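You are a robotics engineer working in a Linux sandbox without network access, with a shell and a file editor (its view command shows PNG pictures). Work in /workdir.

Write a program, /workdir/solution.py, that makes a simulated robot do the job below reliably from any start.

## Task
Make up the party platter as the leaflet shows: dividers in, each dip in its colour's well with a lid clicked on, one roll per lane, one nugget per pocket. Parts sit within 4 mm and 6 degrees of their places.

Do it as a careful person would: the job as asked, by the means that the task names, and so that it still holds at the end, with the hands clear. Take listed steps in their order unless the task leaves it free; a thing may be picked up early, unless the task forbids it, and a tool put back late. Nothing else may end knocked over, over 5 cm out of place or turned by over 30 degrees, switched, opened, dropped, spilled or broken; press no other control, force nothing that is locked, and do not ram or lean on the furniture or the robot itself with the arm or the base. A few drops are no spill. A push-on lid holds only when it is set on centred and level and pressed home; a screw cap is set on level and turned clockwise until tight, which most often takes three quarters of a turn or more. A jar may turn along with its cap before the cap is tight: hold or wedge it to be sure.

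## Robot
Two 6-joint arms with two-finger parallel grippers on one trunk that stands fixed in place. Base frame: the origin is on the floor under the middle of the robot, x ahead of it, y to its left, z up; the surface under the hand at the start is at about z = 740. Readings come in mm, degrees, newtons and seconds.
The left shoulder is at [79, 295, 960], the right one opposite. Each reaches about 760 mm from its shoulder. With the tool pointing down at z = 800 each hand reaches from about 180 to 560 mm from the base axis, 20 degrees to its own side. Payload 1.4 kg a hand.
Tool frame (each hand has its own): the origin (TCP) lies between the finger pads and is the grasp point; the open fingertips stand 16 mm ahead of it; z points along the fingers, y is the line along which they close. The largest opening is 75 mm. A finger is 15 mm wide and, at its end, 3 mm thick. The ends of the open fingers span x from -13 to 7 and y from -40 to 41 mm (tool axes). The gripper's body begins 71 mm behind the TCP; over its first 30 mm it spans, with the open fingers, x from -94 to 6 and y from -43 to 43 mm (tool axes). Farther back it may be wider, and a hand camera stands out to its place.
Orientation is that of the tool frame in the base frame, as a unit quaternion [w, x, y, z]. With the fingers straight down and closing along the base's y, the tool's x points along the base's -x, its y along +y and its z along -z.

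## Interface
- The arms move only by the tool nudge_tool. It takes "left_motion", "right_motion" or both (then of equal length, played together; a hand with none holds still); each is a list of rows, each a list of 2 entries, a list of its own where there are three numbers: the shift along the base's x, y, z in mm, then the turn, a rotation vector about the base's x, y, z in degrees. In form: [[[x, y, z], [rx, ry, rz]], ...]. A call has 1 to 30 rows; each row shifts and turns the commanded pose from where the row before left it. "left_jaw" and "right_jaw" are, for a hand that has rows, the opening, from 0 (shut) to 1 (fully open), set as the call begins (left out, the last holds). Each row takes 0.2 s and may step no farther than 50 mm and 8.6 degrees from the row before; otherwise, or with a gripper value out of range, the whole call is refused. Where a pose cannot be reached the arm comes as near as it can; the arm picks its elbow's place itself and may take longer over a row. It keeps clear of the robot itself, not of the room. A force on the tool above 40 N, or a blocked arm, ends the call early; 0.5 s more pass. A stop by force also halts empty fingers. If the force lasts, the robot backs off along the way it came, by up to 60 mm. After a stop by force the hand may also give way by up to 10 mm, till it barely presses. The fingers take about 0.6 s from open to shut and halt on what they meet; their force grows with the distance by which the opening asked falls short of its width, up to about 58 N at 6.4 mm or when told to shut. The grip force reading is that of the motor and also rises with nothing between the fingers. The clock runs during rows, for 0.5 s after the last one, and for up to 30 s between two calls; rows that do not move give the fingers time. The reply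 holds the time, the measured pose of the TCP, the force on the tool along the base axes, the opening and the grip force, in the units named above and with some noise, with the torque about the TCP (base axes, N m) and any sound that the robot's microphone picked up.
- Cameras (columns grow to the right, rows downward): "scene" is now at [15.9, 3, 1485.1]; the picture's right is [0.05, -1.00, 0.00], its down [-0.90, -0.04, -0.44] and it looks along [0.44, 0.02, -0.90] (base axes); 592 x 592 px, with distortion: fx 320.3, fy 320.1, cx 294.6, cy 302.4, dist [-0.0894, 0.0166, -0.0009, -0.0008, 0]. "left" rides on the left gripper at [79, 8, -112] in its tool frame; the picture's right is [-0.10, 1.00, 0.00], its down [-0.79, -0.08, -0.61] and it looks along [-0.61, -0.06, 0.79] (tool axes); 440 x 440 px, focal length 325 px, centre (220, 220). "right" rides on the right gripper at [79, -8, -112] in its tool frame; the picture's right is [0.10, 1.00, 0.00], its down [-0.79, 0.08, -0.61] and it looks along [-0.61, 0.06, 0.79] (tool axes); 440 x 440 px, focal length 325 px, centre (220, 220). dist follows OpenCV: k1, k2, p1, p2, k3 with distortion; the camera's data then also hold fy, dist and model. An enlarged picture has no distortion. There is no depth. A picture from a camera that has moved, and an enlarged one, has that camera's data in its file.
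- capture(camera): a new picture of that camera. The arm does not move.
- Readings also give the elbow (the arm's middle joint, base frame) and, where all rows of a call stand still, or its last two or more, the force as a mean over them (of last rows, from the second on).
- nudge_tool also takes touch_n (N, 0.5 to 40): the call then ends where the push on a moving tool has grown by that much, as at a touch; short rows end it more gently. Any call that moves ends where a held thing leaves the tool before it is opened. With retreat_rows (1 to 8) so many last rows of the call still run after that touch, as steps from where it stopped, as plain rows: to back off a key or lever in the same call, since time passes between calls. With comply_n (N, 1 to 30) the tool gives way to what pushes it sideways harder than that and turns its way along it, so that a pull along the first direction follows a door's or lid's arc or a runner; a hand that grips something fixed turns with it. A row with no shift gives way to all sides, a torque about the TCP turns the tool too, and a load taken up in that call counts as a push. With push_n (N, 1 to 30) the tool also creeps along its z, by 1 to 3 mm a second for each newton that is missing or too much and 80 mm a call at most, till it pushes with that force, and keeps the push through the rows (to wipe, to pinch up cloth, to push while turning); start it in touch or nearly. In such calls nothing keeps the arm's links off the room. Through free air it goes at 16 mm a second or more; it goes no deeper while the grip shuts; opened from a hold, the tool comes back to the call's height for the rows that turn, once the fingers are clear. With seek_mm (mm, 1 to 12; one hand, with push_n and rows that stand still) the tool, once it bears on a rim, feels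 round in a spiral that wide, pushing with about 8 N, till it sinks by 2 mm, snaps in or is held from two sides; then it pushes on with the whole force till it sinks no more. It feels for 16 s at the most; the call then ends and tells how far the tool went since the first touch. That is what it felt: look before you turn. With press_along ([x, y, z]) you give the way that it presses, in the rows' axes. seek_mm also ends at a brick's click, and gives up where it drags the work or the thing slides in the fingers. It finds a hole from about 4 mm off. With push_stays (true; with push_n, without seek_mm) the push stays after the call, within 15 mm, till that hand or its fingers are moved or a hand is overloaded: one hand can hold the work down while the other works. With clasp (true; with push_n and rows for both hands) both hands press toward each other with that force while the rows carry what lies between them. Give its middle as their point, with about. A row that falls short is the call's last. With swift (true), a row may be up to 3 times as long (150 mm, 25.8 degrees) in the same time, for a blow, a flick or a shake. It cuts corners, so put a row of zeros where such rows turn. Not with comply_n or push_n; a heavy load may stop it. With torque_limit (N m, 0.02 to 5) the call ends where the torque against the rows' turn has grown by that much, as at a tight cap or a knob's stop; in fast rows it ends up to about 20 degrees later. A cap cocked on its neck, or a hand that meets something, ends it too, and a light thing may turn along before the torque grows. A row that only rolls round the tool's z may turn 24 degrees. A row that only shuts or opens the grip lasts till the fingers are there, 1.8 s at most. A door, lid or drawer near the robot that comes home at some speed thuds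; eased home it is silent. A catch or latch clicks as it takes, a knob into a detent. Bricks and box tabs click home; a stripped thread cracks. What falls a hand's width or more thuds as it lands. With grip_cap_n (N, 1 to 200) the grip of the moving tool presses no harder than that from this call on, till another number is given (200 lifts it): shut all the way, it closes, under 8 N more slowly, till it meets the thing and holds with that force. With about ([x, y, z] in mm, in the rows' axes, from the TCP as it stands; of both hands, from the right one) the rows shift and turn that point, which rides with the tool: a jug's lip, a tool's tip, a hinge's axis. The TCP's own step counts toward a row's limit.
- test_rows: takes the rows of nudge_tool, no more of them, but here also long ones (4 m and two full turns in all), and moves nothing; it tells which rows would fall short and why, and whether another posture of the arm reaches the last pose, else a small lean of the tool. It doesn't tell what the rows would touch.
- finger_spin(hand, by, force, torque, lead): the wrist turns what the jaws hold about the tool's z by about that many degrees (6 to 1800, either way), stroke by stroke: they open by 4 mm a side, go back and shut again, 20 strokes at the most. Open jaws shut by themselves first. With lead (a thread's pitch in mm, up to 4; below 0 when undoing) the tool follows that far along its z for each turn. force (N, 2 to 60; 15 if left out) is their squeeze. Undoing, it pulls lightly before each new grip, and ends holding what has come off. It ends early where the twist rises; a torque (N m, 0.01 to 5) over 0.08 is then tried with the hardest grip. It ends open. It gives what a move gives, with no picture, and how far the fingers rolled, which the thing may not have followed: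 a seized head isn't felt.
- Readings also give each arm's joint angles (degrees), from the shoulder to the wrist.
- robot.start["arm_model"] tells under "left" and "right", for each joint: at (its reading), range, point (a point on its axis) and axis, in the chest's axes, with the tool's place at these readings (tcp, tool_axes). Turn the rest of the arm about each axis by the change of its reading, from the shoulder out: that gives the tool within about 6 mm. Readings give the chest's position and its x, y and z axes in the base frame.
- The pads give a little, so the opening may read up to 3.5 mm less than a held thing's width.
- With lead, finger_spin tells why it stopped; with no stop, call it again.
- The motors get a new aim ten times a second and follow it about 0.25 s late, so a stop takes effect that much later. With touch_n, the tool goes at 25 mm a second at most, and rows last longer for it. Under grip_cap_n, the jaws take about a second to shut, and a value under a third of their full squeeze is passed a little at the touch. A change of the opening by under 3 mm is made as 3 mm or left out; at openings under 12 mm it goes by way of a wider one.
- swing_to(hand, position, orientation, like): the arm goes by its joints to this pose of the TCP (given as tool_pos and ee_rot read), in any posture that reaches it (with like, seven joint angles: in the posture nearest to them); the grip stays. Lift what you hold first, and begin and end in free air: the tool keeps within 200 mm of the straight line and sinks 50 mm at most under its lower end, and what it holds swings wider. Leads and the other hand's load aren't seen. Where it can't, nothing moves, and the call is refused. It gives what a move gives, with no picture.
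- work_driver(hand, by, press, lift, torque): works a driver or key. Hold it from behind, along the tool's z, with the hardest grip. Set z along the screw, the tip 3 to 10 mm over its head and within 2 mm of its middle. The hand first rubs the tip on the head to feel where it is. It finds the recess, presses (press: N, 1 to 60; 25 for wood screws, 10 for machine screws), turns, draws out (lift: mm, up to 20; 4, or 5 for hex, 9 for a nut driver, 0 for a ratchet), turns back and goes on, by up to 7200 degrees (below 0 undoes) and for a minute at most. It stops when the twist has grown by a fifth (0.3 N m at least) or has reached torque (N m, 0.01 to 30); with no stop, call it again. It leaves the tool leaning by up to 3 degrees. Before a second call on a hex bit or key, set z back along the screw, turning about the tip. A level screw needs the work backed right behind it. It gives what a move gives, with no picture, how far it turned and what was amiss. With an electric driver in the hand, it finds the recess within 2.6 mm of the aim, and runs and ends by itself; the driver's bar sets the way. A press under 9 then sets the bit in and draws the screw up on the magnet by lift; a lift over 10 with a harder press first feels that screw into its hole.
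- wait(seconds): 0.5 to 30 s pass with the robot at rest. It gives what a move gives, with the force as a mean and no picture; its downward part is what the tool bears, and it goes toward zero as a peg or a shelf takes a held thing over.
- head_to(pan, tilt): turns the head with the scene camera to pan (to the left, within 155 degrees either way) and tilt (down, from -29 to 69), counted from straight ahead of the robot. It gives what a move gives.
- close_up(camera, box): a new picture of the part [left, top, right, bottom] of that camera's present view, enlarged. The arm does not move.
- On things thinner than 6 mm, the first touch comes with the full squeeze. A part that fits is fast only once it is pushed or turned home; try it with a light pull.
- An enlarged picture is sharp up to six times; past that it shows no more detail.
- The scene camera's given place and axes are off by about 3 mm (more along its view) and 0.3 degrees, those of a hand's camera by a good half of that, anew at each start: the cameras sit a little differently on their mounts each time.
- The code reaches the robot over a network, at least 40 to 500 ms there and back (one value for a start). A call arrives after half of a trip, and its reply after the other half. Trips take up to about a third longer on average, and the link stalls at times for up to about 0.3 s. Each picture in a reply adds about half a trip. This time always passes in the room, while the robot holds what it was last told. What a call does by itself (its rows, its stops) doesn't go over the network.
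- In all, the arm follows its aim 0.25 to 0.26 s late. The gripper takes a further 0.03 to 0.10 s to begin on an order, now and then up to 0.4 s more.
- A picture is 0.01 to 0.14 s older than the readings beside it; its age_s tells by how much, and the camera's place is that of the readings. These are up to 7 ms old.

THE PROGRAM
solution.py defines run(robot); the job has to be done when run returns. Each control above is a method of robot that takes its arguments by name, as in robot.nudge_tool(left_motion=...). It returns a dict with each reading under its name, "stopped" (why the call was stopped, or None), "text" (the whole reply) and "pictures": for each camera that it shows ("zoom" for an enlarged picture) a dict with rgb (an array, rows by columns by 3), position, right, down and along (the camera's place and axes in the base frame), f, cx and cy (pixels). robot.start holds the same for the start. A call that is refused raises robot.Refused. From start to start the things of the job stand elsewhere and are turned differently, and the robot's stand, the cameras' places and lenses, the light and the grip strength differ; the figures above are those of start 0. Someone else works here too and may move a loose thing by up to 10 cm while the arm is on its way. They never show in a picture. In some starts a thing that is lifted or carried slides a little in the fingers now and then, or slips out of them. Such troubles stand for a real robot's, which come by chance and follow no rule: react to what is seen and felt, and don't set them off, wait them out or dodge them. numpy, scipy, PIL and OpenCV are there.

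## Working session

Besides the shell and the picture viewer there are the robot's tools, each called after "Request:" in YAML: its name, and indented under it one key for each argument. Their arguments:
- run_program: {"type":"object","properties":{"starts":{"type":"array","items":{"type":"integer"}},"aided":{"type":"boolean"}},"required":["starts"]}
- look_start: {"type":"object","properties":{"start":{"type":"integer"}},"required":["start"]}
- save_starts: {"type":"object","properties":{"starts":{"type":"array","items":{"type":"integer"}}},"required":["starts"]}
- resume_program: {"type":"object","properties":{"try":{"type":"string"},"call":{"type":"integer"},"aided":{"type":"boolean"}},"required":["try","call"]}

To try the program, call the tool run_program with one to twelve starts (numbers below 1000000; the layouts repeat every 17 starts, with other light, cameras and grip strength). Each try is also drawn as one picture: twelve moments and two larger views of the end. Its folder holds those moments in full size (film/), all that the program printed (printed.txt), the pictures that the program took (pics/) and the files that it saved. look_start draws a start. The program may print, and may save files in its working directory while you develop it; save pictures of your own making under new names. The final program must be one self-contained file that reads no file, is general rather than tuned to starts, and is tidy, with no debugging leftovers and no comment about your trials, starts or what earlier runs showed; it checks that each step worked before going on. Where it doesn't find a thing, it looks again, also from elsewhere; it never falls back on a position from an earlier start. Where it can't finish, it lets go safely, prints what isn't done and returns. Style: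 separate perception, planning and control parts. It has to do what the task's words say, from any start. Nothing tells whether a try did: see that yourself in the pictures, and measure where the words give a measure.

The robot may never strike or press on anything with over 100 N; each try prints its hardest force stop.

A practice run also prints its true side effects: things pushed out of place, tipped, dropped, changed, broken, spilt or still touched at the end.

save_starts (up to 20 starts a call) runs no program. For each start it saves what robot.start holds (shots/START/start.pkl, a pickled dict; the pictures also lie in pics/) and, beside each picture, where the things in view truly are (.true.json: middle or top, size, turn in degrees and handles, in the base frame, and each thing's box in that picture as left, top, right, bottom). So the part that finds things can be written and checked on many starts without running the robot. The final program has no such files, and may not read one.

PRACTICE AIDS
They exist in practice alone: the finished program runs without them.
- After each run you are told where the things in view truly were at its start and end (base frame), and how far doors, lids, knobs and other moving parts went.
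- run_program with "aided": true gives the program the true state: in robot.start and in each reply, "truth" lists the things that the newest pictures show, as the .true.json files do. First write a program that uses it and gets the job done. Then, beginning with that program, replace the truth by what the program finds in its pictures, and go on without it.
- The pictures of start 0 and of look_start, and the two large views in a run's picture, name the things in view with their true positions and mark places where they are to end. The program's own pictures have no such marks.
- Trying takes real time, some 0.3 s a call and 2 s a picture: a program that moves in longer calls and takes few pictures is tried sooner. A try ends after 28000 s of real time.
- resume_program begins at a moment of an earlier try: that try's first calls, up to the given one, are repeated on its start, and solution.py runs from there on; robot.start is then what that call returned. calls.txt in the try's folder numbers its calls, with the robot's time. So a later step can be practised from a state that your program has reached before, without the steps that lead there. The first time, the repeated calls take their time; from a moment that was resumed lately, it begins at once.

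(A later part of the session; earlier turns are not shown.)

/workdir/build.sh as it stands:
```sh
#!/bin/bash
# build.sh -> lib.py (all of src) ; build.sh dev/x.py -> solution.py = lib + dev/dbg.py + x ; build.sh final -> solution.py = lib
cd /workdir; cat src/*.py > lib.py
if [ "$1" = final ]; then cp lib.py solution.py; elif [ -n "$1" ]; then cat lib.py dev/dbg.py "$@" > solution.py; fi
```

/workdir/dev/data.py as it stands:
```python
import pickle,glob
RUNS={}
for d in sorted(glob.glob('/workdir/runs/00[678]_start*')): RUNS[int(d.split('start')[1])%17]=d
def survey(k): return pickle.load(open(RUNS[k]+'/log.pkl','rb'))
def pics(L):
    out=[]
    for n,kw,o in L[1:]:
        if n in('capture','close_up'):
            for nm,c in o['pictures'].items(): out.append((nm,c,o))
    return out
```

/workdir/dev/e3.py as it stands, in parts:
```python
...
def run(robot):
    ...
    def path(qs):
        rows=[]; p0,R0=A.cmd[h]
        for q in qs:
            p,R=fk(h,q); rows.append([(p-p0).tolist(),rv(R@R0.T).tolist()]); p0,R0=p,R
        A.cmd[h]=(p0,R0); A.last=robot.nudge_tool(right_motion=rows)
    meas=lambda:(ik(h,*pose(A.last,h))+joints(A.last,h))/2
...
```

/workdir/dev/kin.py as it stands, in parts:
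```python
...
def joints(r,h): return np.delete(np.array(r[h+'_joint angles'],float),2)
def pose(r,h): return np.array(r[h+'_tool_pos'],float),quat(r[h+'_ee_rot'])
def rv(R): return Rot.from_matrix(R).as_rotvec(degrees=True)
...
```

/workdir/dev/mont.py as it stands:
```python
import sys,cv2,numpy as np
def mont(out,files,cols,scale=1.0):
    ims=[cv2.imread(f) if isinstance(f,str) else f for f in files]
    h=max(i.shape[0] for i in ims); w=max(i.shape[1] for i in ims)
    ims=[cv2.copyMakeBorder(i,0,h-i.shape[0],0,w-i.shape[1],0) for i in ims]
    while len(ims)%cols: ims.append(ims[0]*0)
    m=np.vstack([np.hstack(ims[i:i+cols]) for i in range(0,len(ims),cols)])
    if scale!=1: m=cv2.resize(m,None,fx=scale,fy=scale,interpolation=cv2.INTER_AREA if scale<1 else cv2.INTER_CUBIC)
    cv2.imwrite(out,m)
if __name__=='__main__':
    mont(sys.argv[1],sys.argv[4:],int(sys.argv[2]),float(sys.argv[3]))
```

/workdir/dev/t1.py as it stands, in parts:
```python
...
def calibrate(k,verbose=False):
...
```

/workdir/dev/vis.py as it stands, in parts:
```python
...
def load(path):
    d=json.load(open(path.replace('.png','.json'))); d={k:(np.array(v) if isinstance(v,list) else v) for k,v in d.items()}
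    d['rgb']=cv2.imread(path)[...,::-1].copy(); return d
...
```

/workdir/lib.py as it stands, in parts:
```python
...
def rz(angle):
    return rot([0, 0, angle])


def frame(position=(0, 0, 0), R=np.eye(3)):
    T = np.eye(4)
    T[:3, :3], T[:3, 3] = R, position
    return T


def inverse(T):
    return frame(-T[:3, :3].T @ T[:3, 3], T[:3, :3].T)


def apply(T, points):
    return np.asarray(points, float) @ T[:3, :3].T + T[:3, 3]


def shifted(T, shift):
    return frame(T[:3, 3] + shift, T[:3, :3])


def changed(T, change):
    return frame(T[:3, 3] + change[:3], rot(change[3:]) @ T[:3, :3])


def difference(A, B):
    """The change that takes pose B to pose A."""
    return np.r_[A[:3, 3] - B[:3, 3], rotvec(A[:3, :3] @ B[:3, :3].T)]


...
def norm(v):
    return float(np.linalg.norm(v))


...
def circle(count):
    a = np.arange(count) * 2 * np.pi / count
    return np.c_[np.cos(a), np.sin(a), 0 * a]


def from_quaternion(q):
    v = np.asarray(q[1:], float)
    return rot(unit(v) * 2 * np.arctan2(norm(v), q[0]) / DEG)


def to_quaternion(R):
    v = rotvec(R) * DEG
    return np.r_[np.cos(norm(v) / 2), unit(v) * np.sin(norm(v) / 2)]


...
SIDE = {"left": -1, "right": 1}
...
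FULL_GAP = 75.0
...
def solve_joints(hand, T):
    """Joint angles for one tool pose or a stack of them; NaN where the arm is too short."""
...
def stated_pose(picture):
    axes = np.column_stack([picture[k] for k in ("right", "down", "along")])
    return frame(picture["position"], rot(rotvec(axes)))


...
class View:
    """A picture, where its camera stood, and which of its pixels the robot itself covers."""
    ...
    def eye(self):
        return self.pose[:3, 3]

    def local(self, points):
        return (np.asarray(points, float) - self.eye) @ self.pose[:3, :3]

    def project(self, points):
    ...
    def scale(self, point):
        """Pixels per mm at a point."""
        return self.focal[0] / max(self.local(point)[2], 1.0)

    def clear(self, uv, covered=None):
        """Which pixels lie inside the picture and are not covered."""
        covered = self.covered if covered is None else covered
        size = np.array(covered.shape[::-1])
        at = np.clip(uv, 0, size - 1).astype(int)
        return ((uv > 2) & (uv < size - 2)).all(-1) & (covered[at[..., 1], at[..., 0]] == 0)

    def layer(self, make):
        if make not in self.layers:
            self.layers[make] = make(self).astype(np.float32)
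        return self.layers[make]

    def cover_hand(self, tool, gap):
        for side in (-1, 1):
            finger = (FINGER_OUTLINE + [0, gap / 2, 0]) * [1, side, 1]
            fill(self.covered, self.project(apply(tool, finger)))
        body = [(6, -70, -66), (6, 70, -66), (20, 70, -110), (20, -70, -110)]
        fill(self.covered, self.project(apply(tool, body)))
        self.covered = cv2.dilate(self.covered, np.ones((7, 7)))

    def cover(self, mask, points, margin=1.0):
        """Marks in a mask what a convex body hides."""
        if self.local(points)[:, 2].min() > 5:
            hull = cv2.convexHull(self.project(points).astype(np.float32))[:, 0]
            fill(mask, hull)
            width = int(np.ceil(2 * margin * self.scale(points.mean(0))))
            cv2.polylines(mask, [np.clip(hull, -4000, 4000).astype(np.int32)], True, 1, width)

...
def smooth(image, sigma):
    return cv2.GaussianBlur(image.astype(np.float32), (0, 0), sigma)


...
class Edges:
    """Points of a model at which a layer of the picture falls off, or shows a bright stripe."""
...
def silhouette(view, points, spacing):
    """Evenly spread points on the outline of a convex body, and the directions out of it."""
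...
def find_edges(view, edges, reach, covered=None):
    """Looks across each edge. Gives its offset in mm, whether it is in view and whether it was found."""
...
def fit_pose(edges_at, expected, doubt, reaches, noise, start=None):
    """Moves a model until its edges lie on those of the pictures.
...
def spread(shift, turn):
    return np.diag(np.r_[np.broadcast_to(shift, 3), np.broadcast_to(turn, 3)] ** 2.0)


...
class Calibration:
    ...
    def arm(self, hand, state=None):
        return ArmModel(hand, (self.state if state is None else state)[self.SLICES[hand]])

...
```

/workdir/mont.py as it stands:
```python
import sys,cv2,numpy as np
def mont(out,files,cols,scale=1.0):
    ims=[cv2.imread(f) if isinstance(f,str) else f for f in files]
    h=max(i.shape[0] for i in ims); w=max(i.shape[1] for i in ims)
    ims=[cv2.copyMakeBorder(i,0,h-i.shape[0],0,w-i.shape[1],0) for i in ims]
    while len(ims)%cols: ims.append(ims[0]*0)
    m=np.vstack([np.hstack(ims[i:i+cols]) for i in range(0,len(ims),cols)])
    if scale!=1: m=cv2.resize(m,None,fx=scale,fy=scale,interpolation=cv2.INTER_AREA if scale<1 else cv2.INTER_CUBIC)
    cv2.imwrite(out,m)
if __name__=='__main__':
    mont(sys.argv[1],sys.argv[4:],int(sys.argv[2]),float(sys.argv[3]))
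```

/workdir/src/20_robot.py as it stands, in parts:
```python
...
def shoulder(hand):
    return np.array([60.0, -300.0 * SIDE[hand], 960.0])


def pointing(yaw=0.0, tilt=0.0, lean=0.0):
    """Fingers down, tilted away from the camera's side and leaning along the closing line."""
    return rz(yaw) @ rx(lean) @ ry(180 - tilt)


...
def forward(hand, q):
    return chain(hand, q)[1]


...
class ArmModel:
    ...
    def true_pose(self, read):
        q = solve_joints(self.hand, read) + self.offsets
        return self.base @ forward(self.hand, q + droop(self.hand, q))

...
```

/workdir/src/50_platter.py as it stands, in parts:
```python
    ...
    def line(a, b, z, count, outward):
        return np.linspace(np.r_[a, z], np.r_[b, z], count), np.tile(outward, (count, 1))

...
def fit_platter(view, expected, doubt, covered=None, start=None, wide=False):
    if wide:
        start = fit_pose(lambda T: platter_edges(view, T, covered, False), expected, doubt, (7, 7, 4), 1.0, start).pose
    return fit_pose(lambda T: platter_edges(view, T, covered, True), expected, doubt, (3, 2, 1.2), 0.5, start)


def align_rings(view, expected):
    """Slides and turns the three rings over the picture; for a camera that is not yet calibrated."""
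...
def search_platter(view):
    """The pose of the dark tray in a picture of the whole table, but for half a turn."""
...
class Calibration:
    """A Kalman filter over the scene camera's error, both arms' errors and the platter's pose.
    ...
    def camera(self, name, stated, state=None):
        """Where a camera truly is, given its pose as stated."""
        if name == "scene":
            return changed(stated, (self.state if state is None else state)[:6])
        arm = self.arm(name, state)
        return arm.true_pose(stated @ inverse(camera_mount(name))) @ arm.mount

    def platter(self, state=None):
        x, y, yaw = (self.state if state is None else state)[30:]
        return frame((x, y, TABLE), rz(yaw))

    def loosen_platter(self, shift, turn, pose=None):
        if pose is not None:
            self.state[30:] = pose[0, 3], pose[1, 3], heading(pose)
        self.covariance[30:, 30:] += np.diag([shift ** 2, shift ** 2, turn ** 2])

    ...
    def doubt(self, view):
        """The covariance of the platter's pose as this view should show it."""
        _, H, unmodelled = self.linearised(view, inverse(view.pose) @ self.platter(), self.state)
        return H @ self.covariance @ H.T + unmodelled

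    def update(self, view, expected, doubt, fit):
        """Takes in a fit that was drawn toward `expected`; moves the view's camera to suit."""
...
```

View /workdir/tmp/a.png

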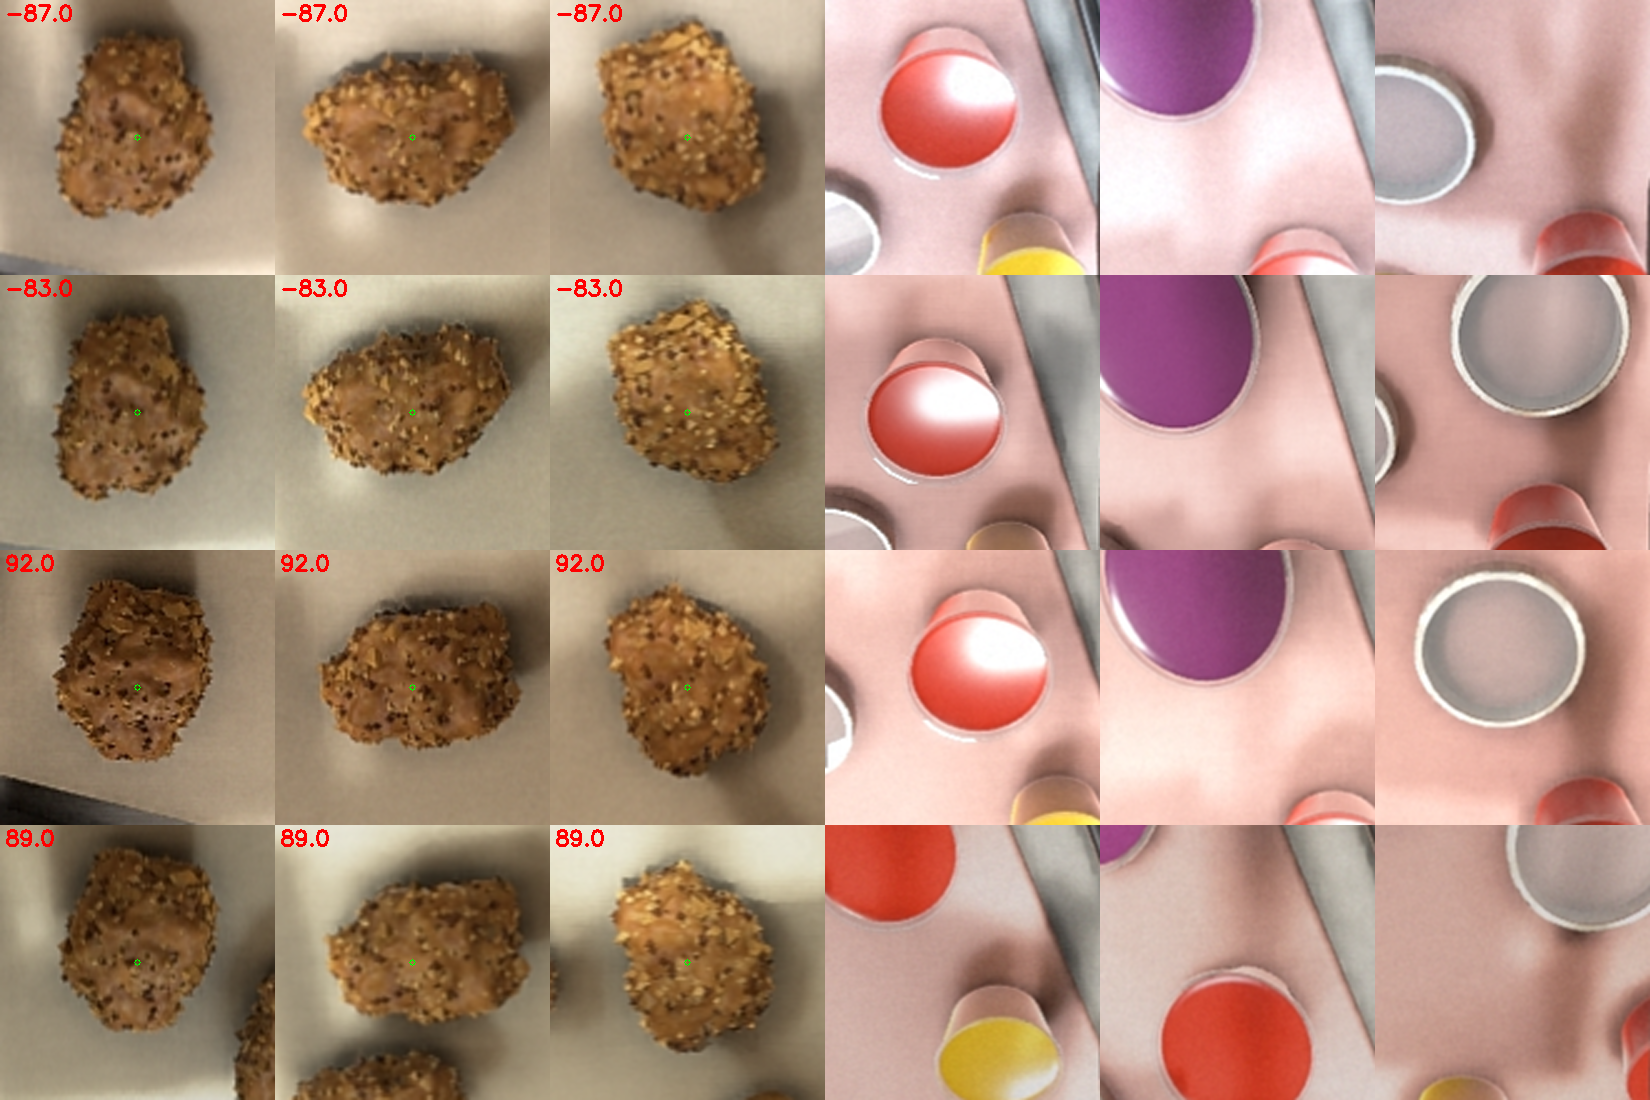

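```bash
cd /workdir
cat > dev/t6.py <<'E'
import sys; sys.path[:0]=['dev','.']
from t1 import *; from mont import mont
def browning(view):
    rgb = smooth(view.rgb, 0.8)
    return (rgb[..., 0] - rgb[..., 2]) / (rgb.max(2) + 12)
def fib(n):
    z=1-(2*np.arange(n)+1)/n; a=np.arange(n)*2.399963; return np.c_[np.sqrt(1-z*z)*np.cos(a),np.sqrt(1-z*z)*np.sin(a),z]
def superell(half,e,n):
    d=fib(n); return d/((abs(d)**e).sum(1)**(1/e))[:,None]*half
def gather():
    I=[]
    for k in range(17):
        if k==3: continue
        cal,view,P,info,err=calibrate(k)
        TT=[t for t in P[1][2]['truth'] if 'golden' in t['name']]
        idx=[2,4]+([11,12,13,14,15] if len(P)>20 else [])
        for i in idx:
            v=view(i); v.layer(browning); v.rgb=v.rgb.astype(np.uint8)
            TT=[t for t in P[i][2]['truth'] if 'golden' in t['name']]
            I.append((k,i,v,[(t['name'].split()[-1],frame(np.array(t['centre'])+[err[0],err[1],0],rz(t['yaw'])),t['tilt'],t['foot_top_z']) for t in TT]))
    return I
if __name__=='__main__':
    I=gather()
    for k,i,v,T in I: v.layers={'b':v.layers[browning]}
    pickle.dump(I,open('tmp/I.pkl','wb'))
E
python3 dev/t6.py
cat > dev/t7.py <<'E'
import sys; sys.path[:0]=['dev','.']
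from t6 import *
np.set_printoptions(precision=2)
I=pickle.load(open('tmp/I.pkl','rb'))
def sil(view,pts,spacing):
    uv=view.project(pts).astype(np.float32); ix=cv2.convexHull(uv,returnPoints=False)[:,0]; ix=np.r_[ix,ix[:1]]
    run=np.r_[0,np.cumsum(np.linalg.norm(np.diff(uv[ix],axis=0),axis=1))]; P,m=silhouette(view,pts,spacing)
    s=np.linspace(0,run[-1],len(P),endpoint=False); j=np.searchsorted(run,s,'right')-1; t=(s-run[j])/(run[j+1]-run[j]); W=np.zeros((len(P),len(pts))); W[np.arange(len(P)),ix[j]]+=1-t; W[np.arange(len(P)),ix[j+1]]+=t
    return P,m,W
a=np.radians(np.arange(15,360,30)); sec=np.c_[np.cos(a),np.sin(a)]; sec=sec/((abs(sec)**2.4).sum(1)**(1/2.4))[:,None]*[14.3,11.5]
SH={'nugget':superell([24,17.5,11],2.6,70),'roll':np.vstack([np.c_[np.full(12,x),sec*s] for x,s in((-50,.7),(-45,1),(45,1),(50,.7))])}
inst=[]
for k,i,v,T in I:
    for j,(kind,pose,tilt,ft) in enumerate(T):
        if tilt>1: continue
        pose=pose.copy(); pose[2,3]=(748 if ft[0]>744 else 740)+(11 if kind=='nugget' else 11.5)
        cov=v.covered.copy()
        for jj,(k2,p2,_,_) in enumerate(T):
            if jj!=j: v.cover(cov,apply(p2,SH[k2]),3)
        P,m=silhouette(v,apply(pose,SH[kind]),2)
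        if v.local(pose[:3,3])[2]>60 and v.clear(v.project(P),cov).mean()>.75 and (v.camera!='scene' or pose[0,3]>215) and norm(pose[:3,3]-v.eye)<(2000 if v.camera=='scene' else 300): inst.append([kind,v,pose,cov,pose,k,i])
print(len(inst))
for it in range(12):
    for kind in SH:
        V=SH[kind]; n=len(V); A=np.zeros((3*n,3*n)); b=np.zeros(3*n); rs=[]
        for s in inst:
            if s[0]!=kind: continue
            _,v,pose,cov,cur,_,_=s
            f=fit_pose(lambda T:[(v,Edges(*silhouette(v,apply(T,V),2),'b',.04),cov)],pose,spread([.6,.6,.1],[.1,.1,.15]) if v.camera=='scene' else spread([.8,.8,.5],[.1,.1,.2]),(4,3) if it==0 else (3,),1.5,cur); s[4]=T=f.pose
            P,m,W=sil(v,apply(T,V),2); o,vis,ok=find_edges(v,Edges(P,m,'b',.04),4 if it<3 else 2.5,cov); w=ok/(1+(o/1.2)**2)*(.5 if v.camera=='scene' else 1)
            J=(W[:,:,None]*(m@T[:3,:3])[:,None]).reshape(len(P),-1); A+=J.T@(J*w[:,None]); b+=J.T@(w*o); rs+=list(o[ok])
        V=V+np.linalg.solve(A+np.eye(3*n)*8,b).reshape(-1,3); V[:,2]=V[:,2].clip(-11.5 if kind=='roll' else -11,None); SH[kind]=V
        if it%4==3: print(it,kind,np.median(np.abs(rs)).round(2),np.std(rs).round(2),V.min(0),V.max(0))
pickle.dump(SH,open('tmp/SH.pkl','wb'))
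for kind in SH:
  for nm,sel in (('scene',lambda s:s[6]==2),('top',lambda s:s[6]==4),('hover',lambda s:s[6]>4)):
    E=[]; sh=[]
    for s in inst:
        if s[0]==kind and sel(s):
            v=s[1]; f=fit_pose(lambda T:[(v,Edges(*silhouette(v,apply(T,SH[kind]),2),'b',.04),s[3])],s[2],spread([5,5,.1],[.1,.1,10]),(4,3,2,2),.8,changed(s[2],np.r_[np.random.randn(2),0,0,0,4*np.random.randn()])); E.append(difference(f.pose,s[2])); sh.append(f.share)
            f=fit_pose(lambda T:[(v,Edges(*silhouette(v,apply(T,SH[kind]),2),'b',.04),s[3])],s[2],spread([9,9,9],[.1,.1,10]),(3,2,2),.8,f.pose); E[-1][3]=difference(f.pose,s[2])[2]
    E=np.array(E); print(kind,nm,len(E),'mean',E.mean(0),'std',E.std(0),'max',abs(E).max(0),np.percentile(sh,[1,10,50]))
ims=[]
for s in [s for s in inst if s[6]>4][::9][:24]:
    v=s[1]; im=cv2.resize(v.rgb[...,::-1],None,fx=2,fy=2,interpolation=cv2.INTER_CUBIC); P,m=silhouette(v,apply(s[4],SH[s[0]]),2)
    for u in v.project(P): cv2.circle(im,(int(u[0]*2),int(u[1]*2)),1,(0,255,0),-1)
    ims.append(cv2.getRectSubPix(im,(280,280),tuple(v.project(s[4][:3,3])*2)))
mont('tmp/a.png',ims,6)
E
time python3 dev/t7.py
```

```text
387
3 nugget 0.36 0.59 [-24.22 -17.33 -10.97] [ 24.25  17.98  10.96]
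3 roll 0.24 0.39 [-50.11 -14.40 -11.30] [ 50.44  13.91  11.33]
7 nugget 0.31 0.54 [-23.94 -17.34 -10.97] [ 24.47  17.87  10.96]
7 roll 0.22 0.37 [-49.98 -14.51 -11.30] [ 50.59  13.89  11.36]
11 nugget 0.29 0.52 [-23.87 -17.45 -11.00] [ 24.65  17.81  10.96]
11 roll 0.21 0.36 [-50.03 -14.59 -11.30] [ 50.70  13.86  11.39]
nugget scene 87 mean [-0.59 -0.37 -0.00  0.25 -0.00 -0.21] std [ 0.57  0.53  0.00  2.42  0.00  0.73] max [ 2.08  1.72  0.00  7.34  0.02  2.78] [ 0.91  0.96  1.00]
nugget top 13 mean [-0.37 -0.71 -0.00 -0.96 -0.00 -0.16] std [ 0.69  1.25  0.00  1.12  0.00  0.52] max [ 1.29  1.97  0.01  2.72  0.00  1.06] [ 0.95  0.96  1.00]
nugget hover 117 mean [-0.59  0.27  0.00  0.38 -0.00  0.47] std [ 0.87  1.36  0.01  1.17  0.00  1.14] max [ 2.99  4.15  0.02  3.01  0.01  4.74] [ 0.87  0.92  0.97]
roll scene 71 mean [-0.83 -0.46  0.00  0.56  0.00  0.05] std [ 0.85  0.51  0.00  1.18  0.00  0.36] max [ 3.52  1.63  0.01  7.09  0.01  0.86] [ 0.96  1.00  1.00]
roll top 13 mean [-0.09 -0.31 -0.00 -0.05 -0.00 -0.16] std [ 0.80  1.44  0.01  0.86  0.00  0.37] max [ 1.35  2.21  0.02  1.78  0.00  0.85] [ 0.97  1.00  1.00]
roll hover 86 mean [-0.57  0.16 -0.00 -0.26  0.00  0.05] std [ 1.26  1.34  0.02  1.03  0.00  0.53] max [ 3.74  3.67  0.04  4.07  0.01  1.80] [ 0.93  0.99  1.00]
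real	0m12.037s
user	0m20.856s
sys	0m0.215s
```

View /workdir/tmp/a.png

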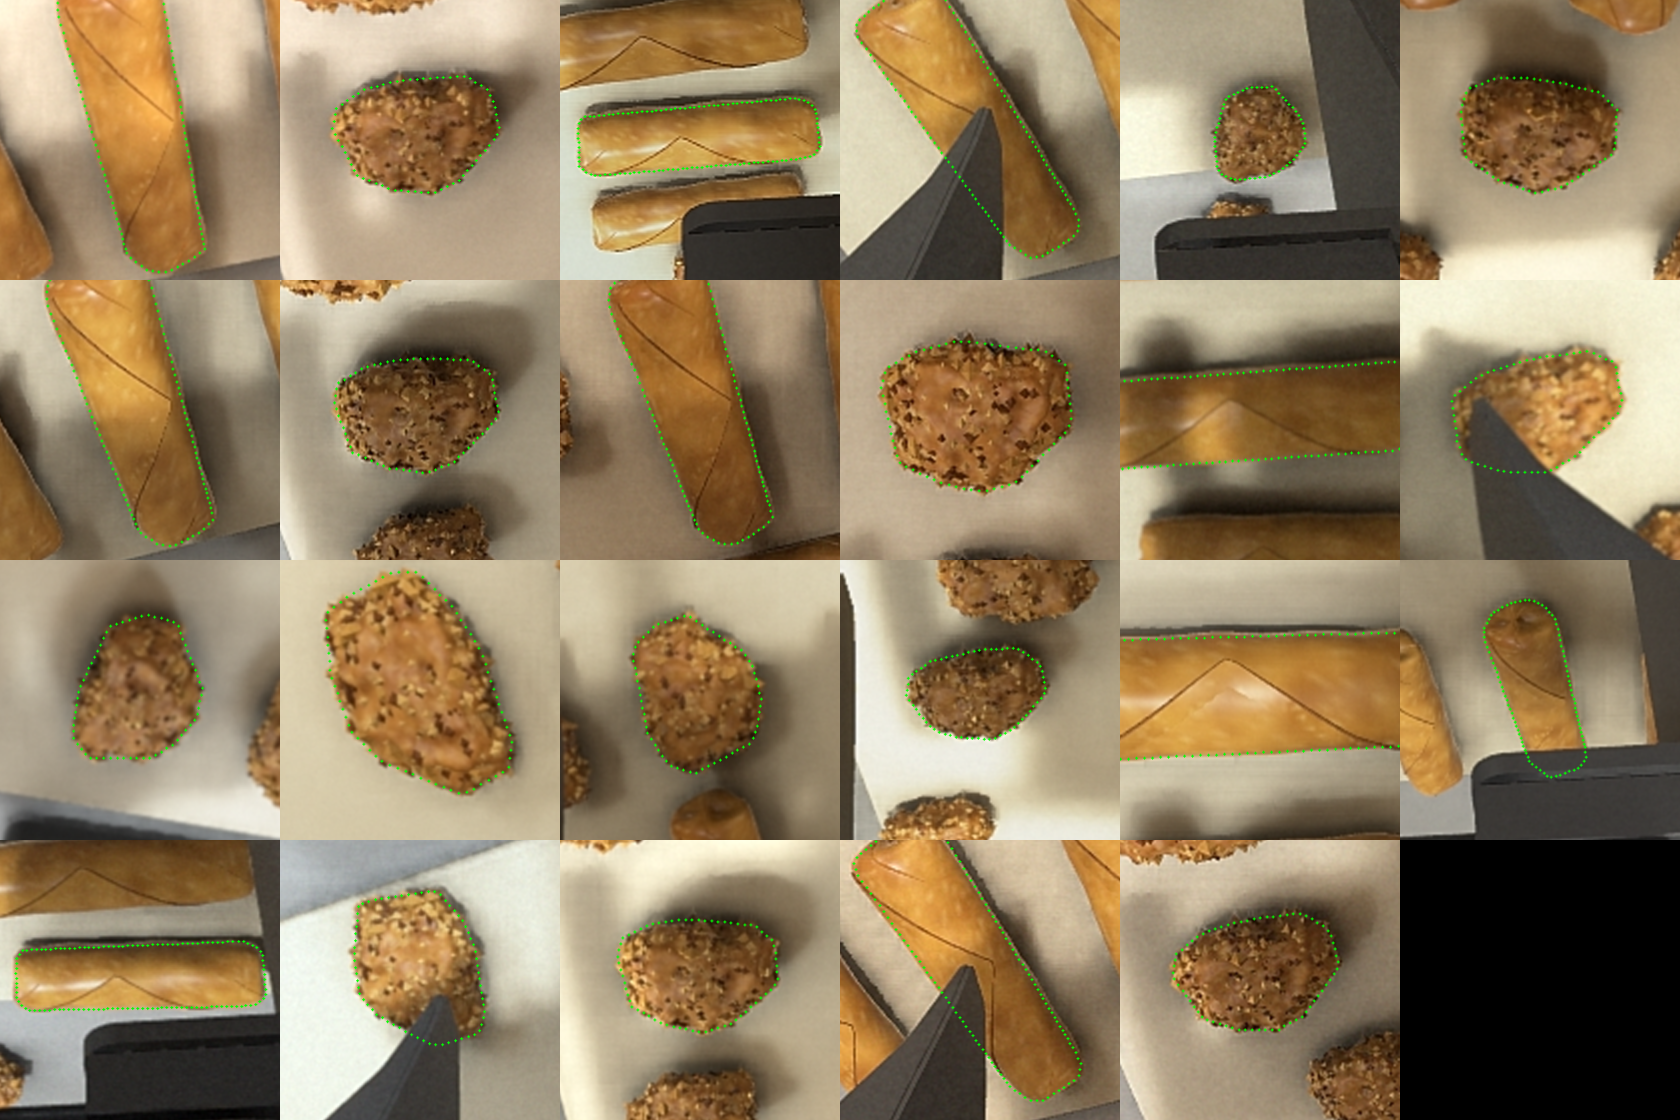

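```bash
cd /workdir; cat > dev/t8.py <<'E'
import sys; sys.path[:0]=['dev','.']
from lib import *; from data import *
np.set_printoptions(precision=2,suppress=True,linewidth=200,floatmode='fixed',sign=' ')
def rd(o,h): return frame(o[h+'_tool_pos'],from_quaternion(o[h+'_ee_rot']))
for k in (0,1,2,5,9,12):
  L=survey(k)
  for h in SIDE:
    c=rd(L[0][2],h); E=[];S=[]
    for n,kw,o in L[1:]:
        if n=='nudge_tool' and h+'_motion' in kw:
            Q=[solve_joints(h,c)]
            for a,b in kw[h+'_motion']: c=changed(c,np.r_[a,b]); Q.append(solve_joints(h,c))
            Q=np.array(Q); e=Q[-1]-solve_joints(h,rd(o,h)); d=Q[-1]-Q[max(-5,-len(Q))]
            if abs(e).max()>3 or np.isnan(e).any(): break
            E.append(e); S.append(np.sign(d)*(abs(d)>2))
    E=np.array(E);S=np.array(S)
    m=lambda f,s:np.array([f(E[S[:,j]==s,j]) if (S[:,j]==s).any() else np.nan for j in range(6)])
    print(k,h[0],len(E),'+',m(np.mean,1),m(np.std,1),'-',m(np.mean,-1),m(np.std,-1))
SH=pickle.load(open('tmp/SH.pkl','rb')); V=SH['roll'].reshape(4,12,3)
for r in V: a=abs(r); print(((a[:3]+a[5:2:-1]+a[6:9]+a[11:8:-1])/4).round(1).tolist())
E
python3 dev/t8.py
```

```text
0 l 16 + [ 0.07  0.13  0.16  0.14  0.18  0.26] [ 0.14  0.20  0.23  0.27  0.02  0.18] - [-0.15 -0.47 -0.06 -0.06 -0.18 -0.16] [ 0.12  0.21  0.32  0.18  0.08  0.09]
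0 r 14 + [ 0.22  0.18  0.46  0.21  0.37  0.20] [ 0.15  0.18  0.16  0.13  0.15  0.11] - [-0.12 -0.48 -0.34 -0.12 -0.29 -0.23] [ 0.12  0.22  0.13  0.17  0.11  0.11]
1 l 16 + [-0.01  0.26  0.09  0.16  0.31  0.11] [ 0.22  0.38  0.34  0.19  0.03  0.17] - [-0.28 -0.53 -0.19  0.08 -0.26 -0.42] [ 0.25  0.20  0.42  0.25  0.07  0.28]
1 r 14 + [ 0.13  0.33  0.08  0.30  0.13  0.04] [ 0.07  0.39  0.39  0.21  0.07  0.18] - [-0.10 -0.38 -0.45  0.02 -0.20 -0.20] [ 0.23  0.35  0.44  0.10  0.05  0.32]
2 l 10 + [ 0.06  0.20  0.02  0.54  0.39  0.28] [ 0.19  0.19  0.10  0.15  0.09  0.11] - [-0.09 -0.36 -0.37  0.14 -0.27 -0.17] [ 0.11  0.16  0.26  0.23  0.06  0.08]
2 r 10 + [ 0.16  0.28  0.28  0.42  0.26  0.23] [ 0.03  0.18  0.18  0.17  0.08  0.15] - [-0.07 -0.61 -0.41 -0.11 -0.30 -0.15] [ 0.10  0.12  0.23  0.06  0.15  0.15]
5 l 16 + [ 0.12  0.18  0.13  0.38  0.37  0.12] [ 0.13  0.22  0.20  0.22  0.07  0.16] - [-0.19 -0.48 -0.34  0.14 -0.29 -0.36] [ 0.11  0.01  0.38  0.19  0.09  0.18]
5 r 14 + [ 0.15  0.24  0.45  0.05  0.15  0.21] [ 0.07  0.24  0.21  0.31  0.05  0.18] - [-0.20 -0.72 -0.26 -0.16 -0.15 -0.27] [ 0.13  0.27  0.23  0.10  0.06  0.15]
9 l 16 + [ 0.24  0.35 -0.01  0.40  0.16  0.40] [ 0.03  0.23  0.13  0.34  0.09  0.15] - [-0.14 -0.27 -0.54  0.05 -0.22 -0.13] [ 0.17  0.26  0.42  0.15  0.06  0.19]
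9 r 14 + [ 0.03  0.25  0.33  0.29  0.21  0.15] [ 0.11  0.24  0.25  0.23  0.12  0.14] - [-0.23 -0.55 -0.25 -0.02 -0.25 -0.57] [ 0.15  0.24  0.42  0.10  0.02  0.16]
12 l 16 + [ 0.16  0.22  0.49  0.13  0.42  0.21] [ 0.16  0.22  0.20  0.21  0.14  0.13] - [-0.07 -0.65 -0.19 -0.24 -0.17 -0.16] [ 0.17  0.12  0.36  0.17  0.12  0.13]
12 r 14 + [ 0.13  0.42  0.16  0.34  0.28  0.37] [ 0.08  0.16  0.28  0.13  0.17  0.17] - [ 0.01 -0.32 -0.53 -0.18 -0.14  0.06] [ 0.08  0.17  0.21  0.24  0.04  0.19]
[[48.5, 10.2, 2.1], [48.7, 7.1, 5.9], [49.3, 2.3, 7.9]]
[[46.0, 13.4, 2.2], [42.9, 10.9, 7.8], [44.8, 3.7, 10.7]]
[[45.1, 14.1, 2.1], [45.8, 10.9, 7.5], [45.0, 3.6, 11.3]]
[[48.5, 11.8, 2.2], [48.6, 7.6, 7.6], [49.9, 3.1, 8.6]]
```

```bash
cd /workdir; cat > src/80_arm.py <<'E'
# ======================================================================================
# Control: one arm
# ======================================================================================

class Setback(Exception):
    """A step did not go as planned; the job looks again and tries anew."""


class Arm:
    """Moves one arm to true poses, making up for its errors and for the friction in its joints."""
    LAG_RISING = np.array([0.18, 0.3, 0.35, 0.3, 0.25, 0.25])
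    LAG_FALLING = np.array([0.18, 0.5, 0.4, 0.1, 0.22, 0.25])
    CLOSE_ENOUGH = np.array([0.04, 0.04, 0.05, 0.08, 0.1, 0.12])
    STILL = [[0.0, 0.0, 0.0], [0.0, 0.0, 0.0]]

    def __init__(self, robot, hand, calibration):
        self.robot, self.hand, self.calibration = robot, hand, calibration
        self.reply = robot.start
        self.aim = self.read_pose
        self.aim_known = True

    @property
    def model(self):
        return self.calibration.arm(self.hand)

    @property
    def read_pose(self):
        return frame(self.reply[self.hand + "_tool_pos"], from_quaternion(self.reply[self.hand + "_ee_rot"]))

    @property
    def joints(self):
        return solve_joints(self.hand, self.read_pose)

    @property
    def pose(self):
        return self.model.true_pose(self.read_pose)

    @property
    def gap(self):
        return float(self.reply[self.hand + "_finger_gap"])

    def rows(self, path, speed):
        """Rows that take the aim through a list of joint angles, about `speed` mm at a time."""
        rows, aim, before = [], self.aim, solve_joints(self.hand, self.aim)
        for q in path:
            ends = [forward(self.hand, before + (q - before) * t) for t in np.linspace(0, 1, 7)]
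            steps = np.array([difference(b, a) for a, b in zip(ends, ends[1:])])
            size = np.linalg.norm(steps.reshape(-1, 2, 3), axis=2).max(0) * 6 / [speed, min(speed / 3, 7.5)]
            for t in np.linspace(0, 1, int(size.max()) + 2)[1:]:
                pose = forward(self.hand, before + (q - before) * t)
                rows.append(difference(pose, aim).reshape(2, 3).tolist())
                aim = pose
            before = q
        return rows, aim

    def send(self, rows, **options):
        for first in range(0, len(rows), 30):
            self.reply = self.robot.nudge_tool(**{self.hand + "_motion": rows[first:first + 30]}, **options)
            if self.reply["stopped"]:
                self.aim, self.aim_known = self.read_pose, False
                raise Setback(f"the {self.hand} arm was stopped: {self.reply['stopped']}")

    def follow(self, path, speed=40.0, **options):
        if np.isnan(path).any():
            raise Setback(f"the {self.hand} arm does not reach")
        rows, self.aim = self.rows(path, speed)
        self.send(rows, **options)

    def lagged(self, q):
        """The aim at which friction lets the joints come to rest at q."""
        now = self.joints
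        lag, needed = solve_joints(self.hand, self.aim) - now, q - now
        lag = np.clip(lag, -1.5, 1.5)
        lead = np.where(needed > 0, np.maximum(lag, self.LAG_RISING), np.minimum(lag, -self.LAG_FALLING))
        return np.where(abs(needed) < self.CLOSE_ENOUGH, now + lag, q + lead)

    def glide(self, goal, speed=4.0, **options):
        """Moves the tool along a straight line."""
        model, start = self.model, self.pose
        way = difference(goal, start)
        count = int(max(norm(way[:3]) / 12, norm(way[3:]) / 4)) + 1
        path = np.array([model.joints(changed(start, way * k / count)) for k in range(1, count + 1)])
        self.follow(path + self.lagged(path[-1]) - path[-1], speed, **options)

    def settle(self, goal, within=0.5, tries=4):
        """Brings the tool to a pose that it is already near."""
        for _ in range(tries):
            miss = difference(goal, self.pose)
            if norm(miss[:3]) < within and norm(miss[3:]) < within / 2:
                return
            self.glide(goal, 2.0)

    def set_gap(self, gap, force=200):
        self.send([self.STILL] * 3, **{self.hand + "_jaw": float(np.clip(gap / FULL_GAP, 0, 1))}, grip_cap_n=force)


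E
cat > dev/dbg.py <<'E'

import pickle as _pk
np.set_printoptions(precision=1,suppress=True,linewidth=200,floatmode='fixed',sign=' ')
class Log:
    def __init__(s,robot): s.r=robot; s.log=[('start',{},robot.start)]; s.start=robot.start; s.Refused=robot.Refused
    def __getattr__(s,n):
        def f(**k):
            o=getattr(s.r,n)(**k); s.log.append((n,k,o)); return o
        return f
    def save(s): _pk.dump(s.log,open('log.pkl','wb'))
_out=open('out.txt','w')
def say(*a): print(*a,file=_out,flush=True)
E
cat > dev/x0.py <<'E'
class Rig:
    def __init__(s,robot):
        s.r=robot; s.cal=Calibration(); s.arms={h:Arm(robot,h,s.cal) for h in SIDE}
    def view(s,name,box=None):
        o=s.r.capture(camera=name) if box is None else s.r.close_up(camera=name,box=[int(b) for b in box]); c=o['pictures'][name if box is None else 'zoom']; s.truth=o.get('truth')
        v=View(c,s.cal.camera(name,stated_pose(c)),name)
        if name!='scene': v.cover_hand(v.pose@inverse(s.cal.arm(name).mount),s.arms[name].gap)
        return v
    def zoom(s,P):
        u=s.scene.project(P); lo=u.min(0); hi=u.max(0); m=(lo+hi)/2; r=(hi-lo).max()/2
        return s.view('scene',np.r_[m-r,m+r].clip(0,591))
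    def go(s,h,T,**k): a=s.arms[h]; a.follow([a.model.joints(T)],**k)
    def park(s,h): s.go(h,frame([300,-500*SIDE[h],1000],pointing()))
    def sight(s,v):
        e=s.cal.platter(); d=s.cal.doubt(v); wide=np.sqrt(np.trace(d[:2,:2]))>3
        f=fit_platter(v,e,d,start=align_rings(v,e) if wide and v.camera!='scene' else None,wide=wide)
        if f.share>.6: s.cal.update(v,e,d,f)
        return f
    def platter_zoom(s): return s.zoom(apply(s.cal.platter(),[(x,y,15) for x in (-135,135) for y in (-180,180)]))
    def begin(s,hands):
        for h in SIDE: s.park(h)
        s.scene=s.view('scene'); s.cal.loosen_platter(10,3,search_platter(s.scene)); s.sight(s.platter_zoom()); C=s.cal.platter()[:3,3]+[0,0,10]
        for h in hands:
            sd=SIDE[h]; az=np.degrees(np.arctan2(C[1]+300*sd,C[0]-60))
            for yaw,tilt,d in ((0,0,300),(55,10,250),(-50,0,300),(-10,-20,300)):
                R=pointing(az+sd*yaw,tilt); p=C-R@np.array([-0.61,0,0.79])*d-R@[79,0,-112]; p[2]=max(p[2],850); p[0]=max(p[0],260)
                for k in range(30):
                    q=solve_joints(h,frame(p,R))
                    if q[2]>35 and q[3]<84: break
                    p[:2]+=(shoulder(h)[:2]-p[:2])*.02
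                s.go(h,frame(p,R)); f=s.sight(s.view(h)); say('cal',h,f.matched,f.visible)
            s.park(h)
        s.platter_zoom(); s.all=list(s.truth)
E
cat > dev/x1.py <<'E'
def run(robot):
    robot=Log(robot); G=Rig(robot)
    try:
        G.begin(['right']); a=G.arms['right']; rng=np.random.default_rng(0)
        for p,yaw in (((350,-60),0),((430,-20),40),((270,-20),-30),((340,-300),70),((480,-300),0)):
            T=frame((*p,815),pointing(yaw)); G.go('right',shifted(T,[0,0,50])); say('fast',difference(a.pose,shifted(T,[0,0,50])))
            for dz,sp in ((15,10),(8,2),(3,2),(0,2)):
                g=shifted(T,[0,0,dz]); a.glide(g,sp); say('  down',dz,difference(a.pose,g),a.reply['right_contact_force'])
            for k in range(2):
                T=changed(T,np.r_[rng.normal(size=3)*1.5,rng.normal(size=3)*.5])
                for i in range(3): a.glide(T,2); say('  corr',i,difference(a.pose,T))
            a.glide(shifted(T,[0,0,50]),10)
        T=a.read_pose; o=robot.swing_to(hand='right',position=(T[:3,3]+[0,0,10]).tolist(),orientation=to_quaternion(T[:3,:3]).tolist()); say(o['text'][:300],o['stopped'],T[:3,3])
        a.reply=o; a.aim=shifted(T,[0,0,10]); say(difference(a.read_pose,a.aim))
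        for p,yaw,tilt in (((335,-239,835),-30,0),((335,-239,830),-70,25),((372,-315,800),60,0),((372,-315,790),60,25),((372,-315,810),0,-30)):
            T=frame(p,pointing(yaw,tilt)); G.go('right',shifted(T,[0,0,40])); a.glide(T,10); v=G.view('right'); u=v.project([p[0],p[1],762 if p[1]>-300 else 752]); r=45*v.scale([p[0],p[1],762]); G.view('right',np.r_[u-r,u+r].clip(0,439)); a.glide(shifted(T,[0,0,50]),10)
    finally: robot.save()
E
./build.sh dev/x0.py dev/x1.py
```

```text
(no output)
```

Request:
run_program:
  starts: [17]
  aided: true

```text
start 17: the program ran to its end; ended at 157 s after 100 calls; force stops 0; side effects: none; picture: runs/009_start17/film.png
truly, at the start (base frame, mm): party platter middle [350.0, -16.0, 755.0], turned -90.0 degrees; platter divider middle [345.0, -393.0, 767.0], turned -90.0 degrees; platter divider middle [345.0, -439.0, 767.0], turned -90.0 degrees; golden spring roll middle [177.0, 400.0, 760.0], turned 90.0 degrees; golden spring roll middle [239.0, 393.0, 760.0], turned 90.0 degrees; golden spring roll middle [316.0, 351.0, 760.0], turned -89.0 degrees; golden spring roll middle [374.0, 357.0, 760.0], turned -93.0 degrees; golden spring roll middle [432.0, 351.0, 760.0], turned -88.0 degrees; golden spring roll middle [490.0, 357.0, 760.0], turned -91.0 degrees; golden nugget middle [217.0, 282.0, 759.0], turned -3.0 degrees; golden nugget middle [254.0, 195.0, 759.0], turned -100.0 degrees; golden nugget middle [316.0, 220.0, 759.0], turned 92.0 degrees; golden nugget middle [374.0, 228.0, 759.0], turned -87.0 degrees; golden nugget middle [626.0, 238.0, 751.0], turned -133.0 degrees; golden nugget middle [490.0, 228.0, 759.0], turned -94.0 degrees; chilli dip cup middle [335.0, -239.0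, 764.0], turned -90.0 degrees
truly, at the end (base frame, mm): party platter middle [350.0, -16.0, 755.0], turned -90.0 degrees; platter divider middle [345.0, -393.0, 767.0], turned -90.0 degrees; platter divider middle [345.0, -439.0, 767.0], turned -90.0 degrees; golden spring roll middle [177.0, 400.0, 760.0], turned 90.0 degrees; golden spring roll middle [239.0, 393.0, 760.0], turned 90.0 degrees; golden spring roll middle [316.0, 351.0, 760.0], turned -89.0 degrees; golden spring roll middle [374.0, 357.0, 760.0], turned -93.0 degrees; golden spring roll middle [432.0, 351.0, 760.0], turned -88.0 degrees; golden spring roll middle [490.0, 357.0, 760.0], turned -91.0 degrees; golden nugget middle [217.0, 282.0, 759.0], turned -3.0 degrees; golden nugget middle [254.0, 195.0, 759.0], turned -100.0 degrees; golden nugget middle [316.0, 220.0, 759.0], turned 92.0 degrees; golden nugget middle [374.0, 228.0, 759.0], turned -87.0 degrees; golden nugget middle [626.0, 238.0, 751.0], turned -133.0 degrees; golden nugget middle [490.0, 228.0, 759.0], turned -94.0 degrees; chilli dip cup middle [318.0, -296.0, 764.0], turned -90.0 degrees
```

```bash
cd /workdir; cat runs/009_start17/out.txt | cut -c1-100 | head -70; tail -22 runs/009_start17/out.txt | cut -c1-100 | tail -12; python3 mont.py tmp/a.png 5 0.8 $(ls runs/009_start17/pics/*_right.png | tail -5) $(ls runs/009_start17/pics/*_zoom.png | tail -5)
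```

```text
cal right 314 319
cal right 327 333
cal right 337 344
cal right 298 315
fast [ 0.4  1.5  1.6  0.2 -0.1  0.1]
  down 15 [-1.6 -0.2 -0.3 -0.1  0.2  0.1] [4.8, 4.1, 0.2]
  down 8 [-0.5 -0.8 -0.2 -0.1  0.2 -0.2] [0.2, -0.5, 0.7]
  down 3 [-1.2 -0.3 -1.3 -0.1  0.1  0.1] [-1.6, -0.6, 0.5]
  down 0 [ 0.9  0.0  0.3 -0.0 -0.2  0.0] [-0.6, 0.1, -0.3]
  corr 0 [-0.7  0.5 -0.6 -0.1 -0.0  0.1]
  corr 1 [ 0.2 -0.8 -0.2 -0.1 -0.0 -0.0]
  corr 2 [-1.2  0.0  0.0 -0.1 -0.0  0.2]
  corr 0 [-1.0  1.2  0.8 -0.0  0.3 -0.3]
  corr 1 [-0.1 -1.6 -0.4 -0.2 -0.0 -0.1]
  corr 2 [-0.8  0.3  0.4  0.1  0.1  0.2]
fast [ 0.6 -1.8  1.9 -0.2 -0.2 -0.6]
  down 15 [-0.3 -0.3  0.8 -0.1  0.2  0.2] [2.4, 2.3, 2.1]
  down 8 [ 0.3 -0.6  1.2  0.2  0.0 -0.4] [11.8, 9.7, 0.0]
  down 3 [-1.9  0.5 -2.2 -0.3  0.4  0.2] [-2.5, -1.2, 0.5]
  down 0 [ 0.9 -0.3 -0.9  0.0 -0.1  0.1] [5.3, 4.1, 0.8]
  corr 0 [-0.2  0.4 -1.4  0.2  0.3  0.0]
  corr 1 [-0.1 -0.8 -0.2 -0.2 -0.2  0.0]
  corr 2 [-0.6  0.8  2.0 -0.1  0.4 -0.1]
  corr 0 [-2.0  0.5 -4.4 -0.1  0.5  0.2]
  corr 1 [ 2.5  0.9  7.8  0.4 -0.5  0.1]
  corr 2 [-1.1  0.2 -1.6 -0.1  0.2 -0.3]
fast [ 0.5 -0.0  0.8 -0.2  0.3  0.1]
  down 15 [-0.4  0.5 -0.5 -0.1  0.0 -0.2] [0.6, 1.0, 1.5]
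  down 8 [-0.3 -0.9 -0.5  0.0  0.0 -0.3] [0.4, 0.3, 1.3]
  down 3 [-1.5 -1.8 -1.5 -0.2  0.3  0.1] [-4.4, -4.9, 1.7]
  down 0 [-0.4  0.5 -0.9 -0.1  0.2 -0.2] [-5.6, -4.9, 0.0]
  corr 0 [ 0.2  1.2  1.7 -0.1 -0.1  0.0]
  corr 1 [-2.2 -1.1 -0.3 -0.2  0.4 -0.1]
  corr 2 [ 3.0  1.8  1.9  0.3 -0.3  0.2]
  corr 0 [ 0.1  0.9  1.4  0.3 -0.2 -0.3]
  corr 1 [ 0.4 -0.2  2.0  0.1  0.1 -0.3]
  corr 2 [-2.3 -0.9 -1.1 -0.2  0.5  0.3]
fast [-0.8  0.5  0.8 -0.1  0.0 -0.2]
  down 15 [-1.5  0.3  0.6 -0.2  0.1 -0.2] [0.6, 1.4, 2.5]
  down 8 [-1.2 -1.1 -1.1 -0.1  0.5  0.1] [-0.6, 0.4, 1.8]
  down 3 [-0.2  0.4  0.3  0.2 -0.0 -0.2] [-3.6, -0.3, 0.7]
  down 0 [ 0.9  0.3  0.6 -0.0 -0.4  0.1] [0.2, -0.1, 2.0]
  corr 0 [-0.4  0.4  1.7 -0.1 -0.3  0.1]
  corr 1 [ 0.9 -0.2  1.8 -0.1 -0.5  0.1]
  corr 2 [ 0.2 -0.8 -0.2  0.1  0.3 -0.5]
  corr 0 [ 0.8 -0.1  1.2 -0.3  0.1  0.1]
  corr 1 [-0.8 -0.4  1.7  0.2 -0.2 -0.1]
  corr 2 [ 2.8  0.3  1.9 -0.4 -0.4  0.3]
fast [ 0.8  0.9  3.2  0.1 -0.3  0.2]
  down 15 [-0.6 -0.8  0.8  0.0  0.1 -0.2] [1.9, 0.0, 2.2]
  down 8 [ 0.3  0.6  0.5  0.0  0.1 -0.2] [0.1, 0.7, 1.1]
  down 3 [-2.2 -0.6 -3.8 -0.2  0.4 -0.1] [-10.4, 0.0, 0.9]
  down 0 [ 5.0  0.3  2.5  0.4 -0.9  0.1] [8.1, 0.2, -0.5]
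  corr 0 [ 0.6  1.3  2.7  0.1 -0.1 -0.2]
  corr 1 [-2.5  0.4 -1.7 -0.0  0.7  0.2]
  corr 2 [ 3.6 -1.3  2.2 -0.3 -0.7 -0.4]
  corr 0 [ 1.6  1.0  1.7 -0.1 -0.3 -0.2]
  corr 1 [-0.2 -1.1  0.1  0.2  0.0 -0.3]
  corr 2 [ 3.4  0.7  0.1 -0.2 -0.3  0.4]
t: 119.8
left_tool_pos: [301.0, 501.2, 1003.1]
left_ee_rot: [-0.005, -0.002, 1.0, 0.007]
left_contact_force: [0.7, 0.8, -0.6]
left_ft_torque: [0.02, 0.01, 0.0]
left_finger_gap: 75.0
left_finger_force: 0.1
left_joint angles: [-34.7, 17.3, 0.0, 79.4, 83.3, 91.0, -34.5]
left_elbow: [141.0, 355.9, 1212. None [ 481.2 -299.1  869.5]
[ 0.3  1.6 -1.4 -0.0  0.0  0.1]
  corr 1 [-0.2 -1.1  0.1  0.2  0.0 -0.3]
  corr 2 [ 3.4  0.7  0.1 -0.2 -0.3  0.4]
t: 119.8
left_tool_pos: [301.0, 501.2, 1003.1]
left_ee_rot: [-0.005, -0.002, 1.0, 0.007]
left_contact_force: [0.7, 0.8, -0.6]
left_ft_torque: [0.02, 0.01, 0.0]
left_finger_gap: 75.0
left_finger_force: 0.1
left_joint angles: [-34.7, 17.3, 0.0, 79.4, 83.3, 91.0, -34.5]
left_elbow: [141.0, 355.9, 1212. None [ 481.2 -299.1  869.5]
[ 0.3  1.6 -1.4 -0.0  0.0  0.1]
```

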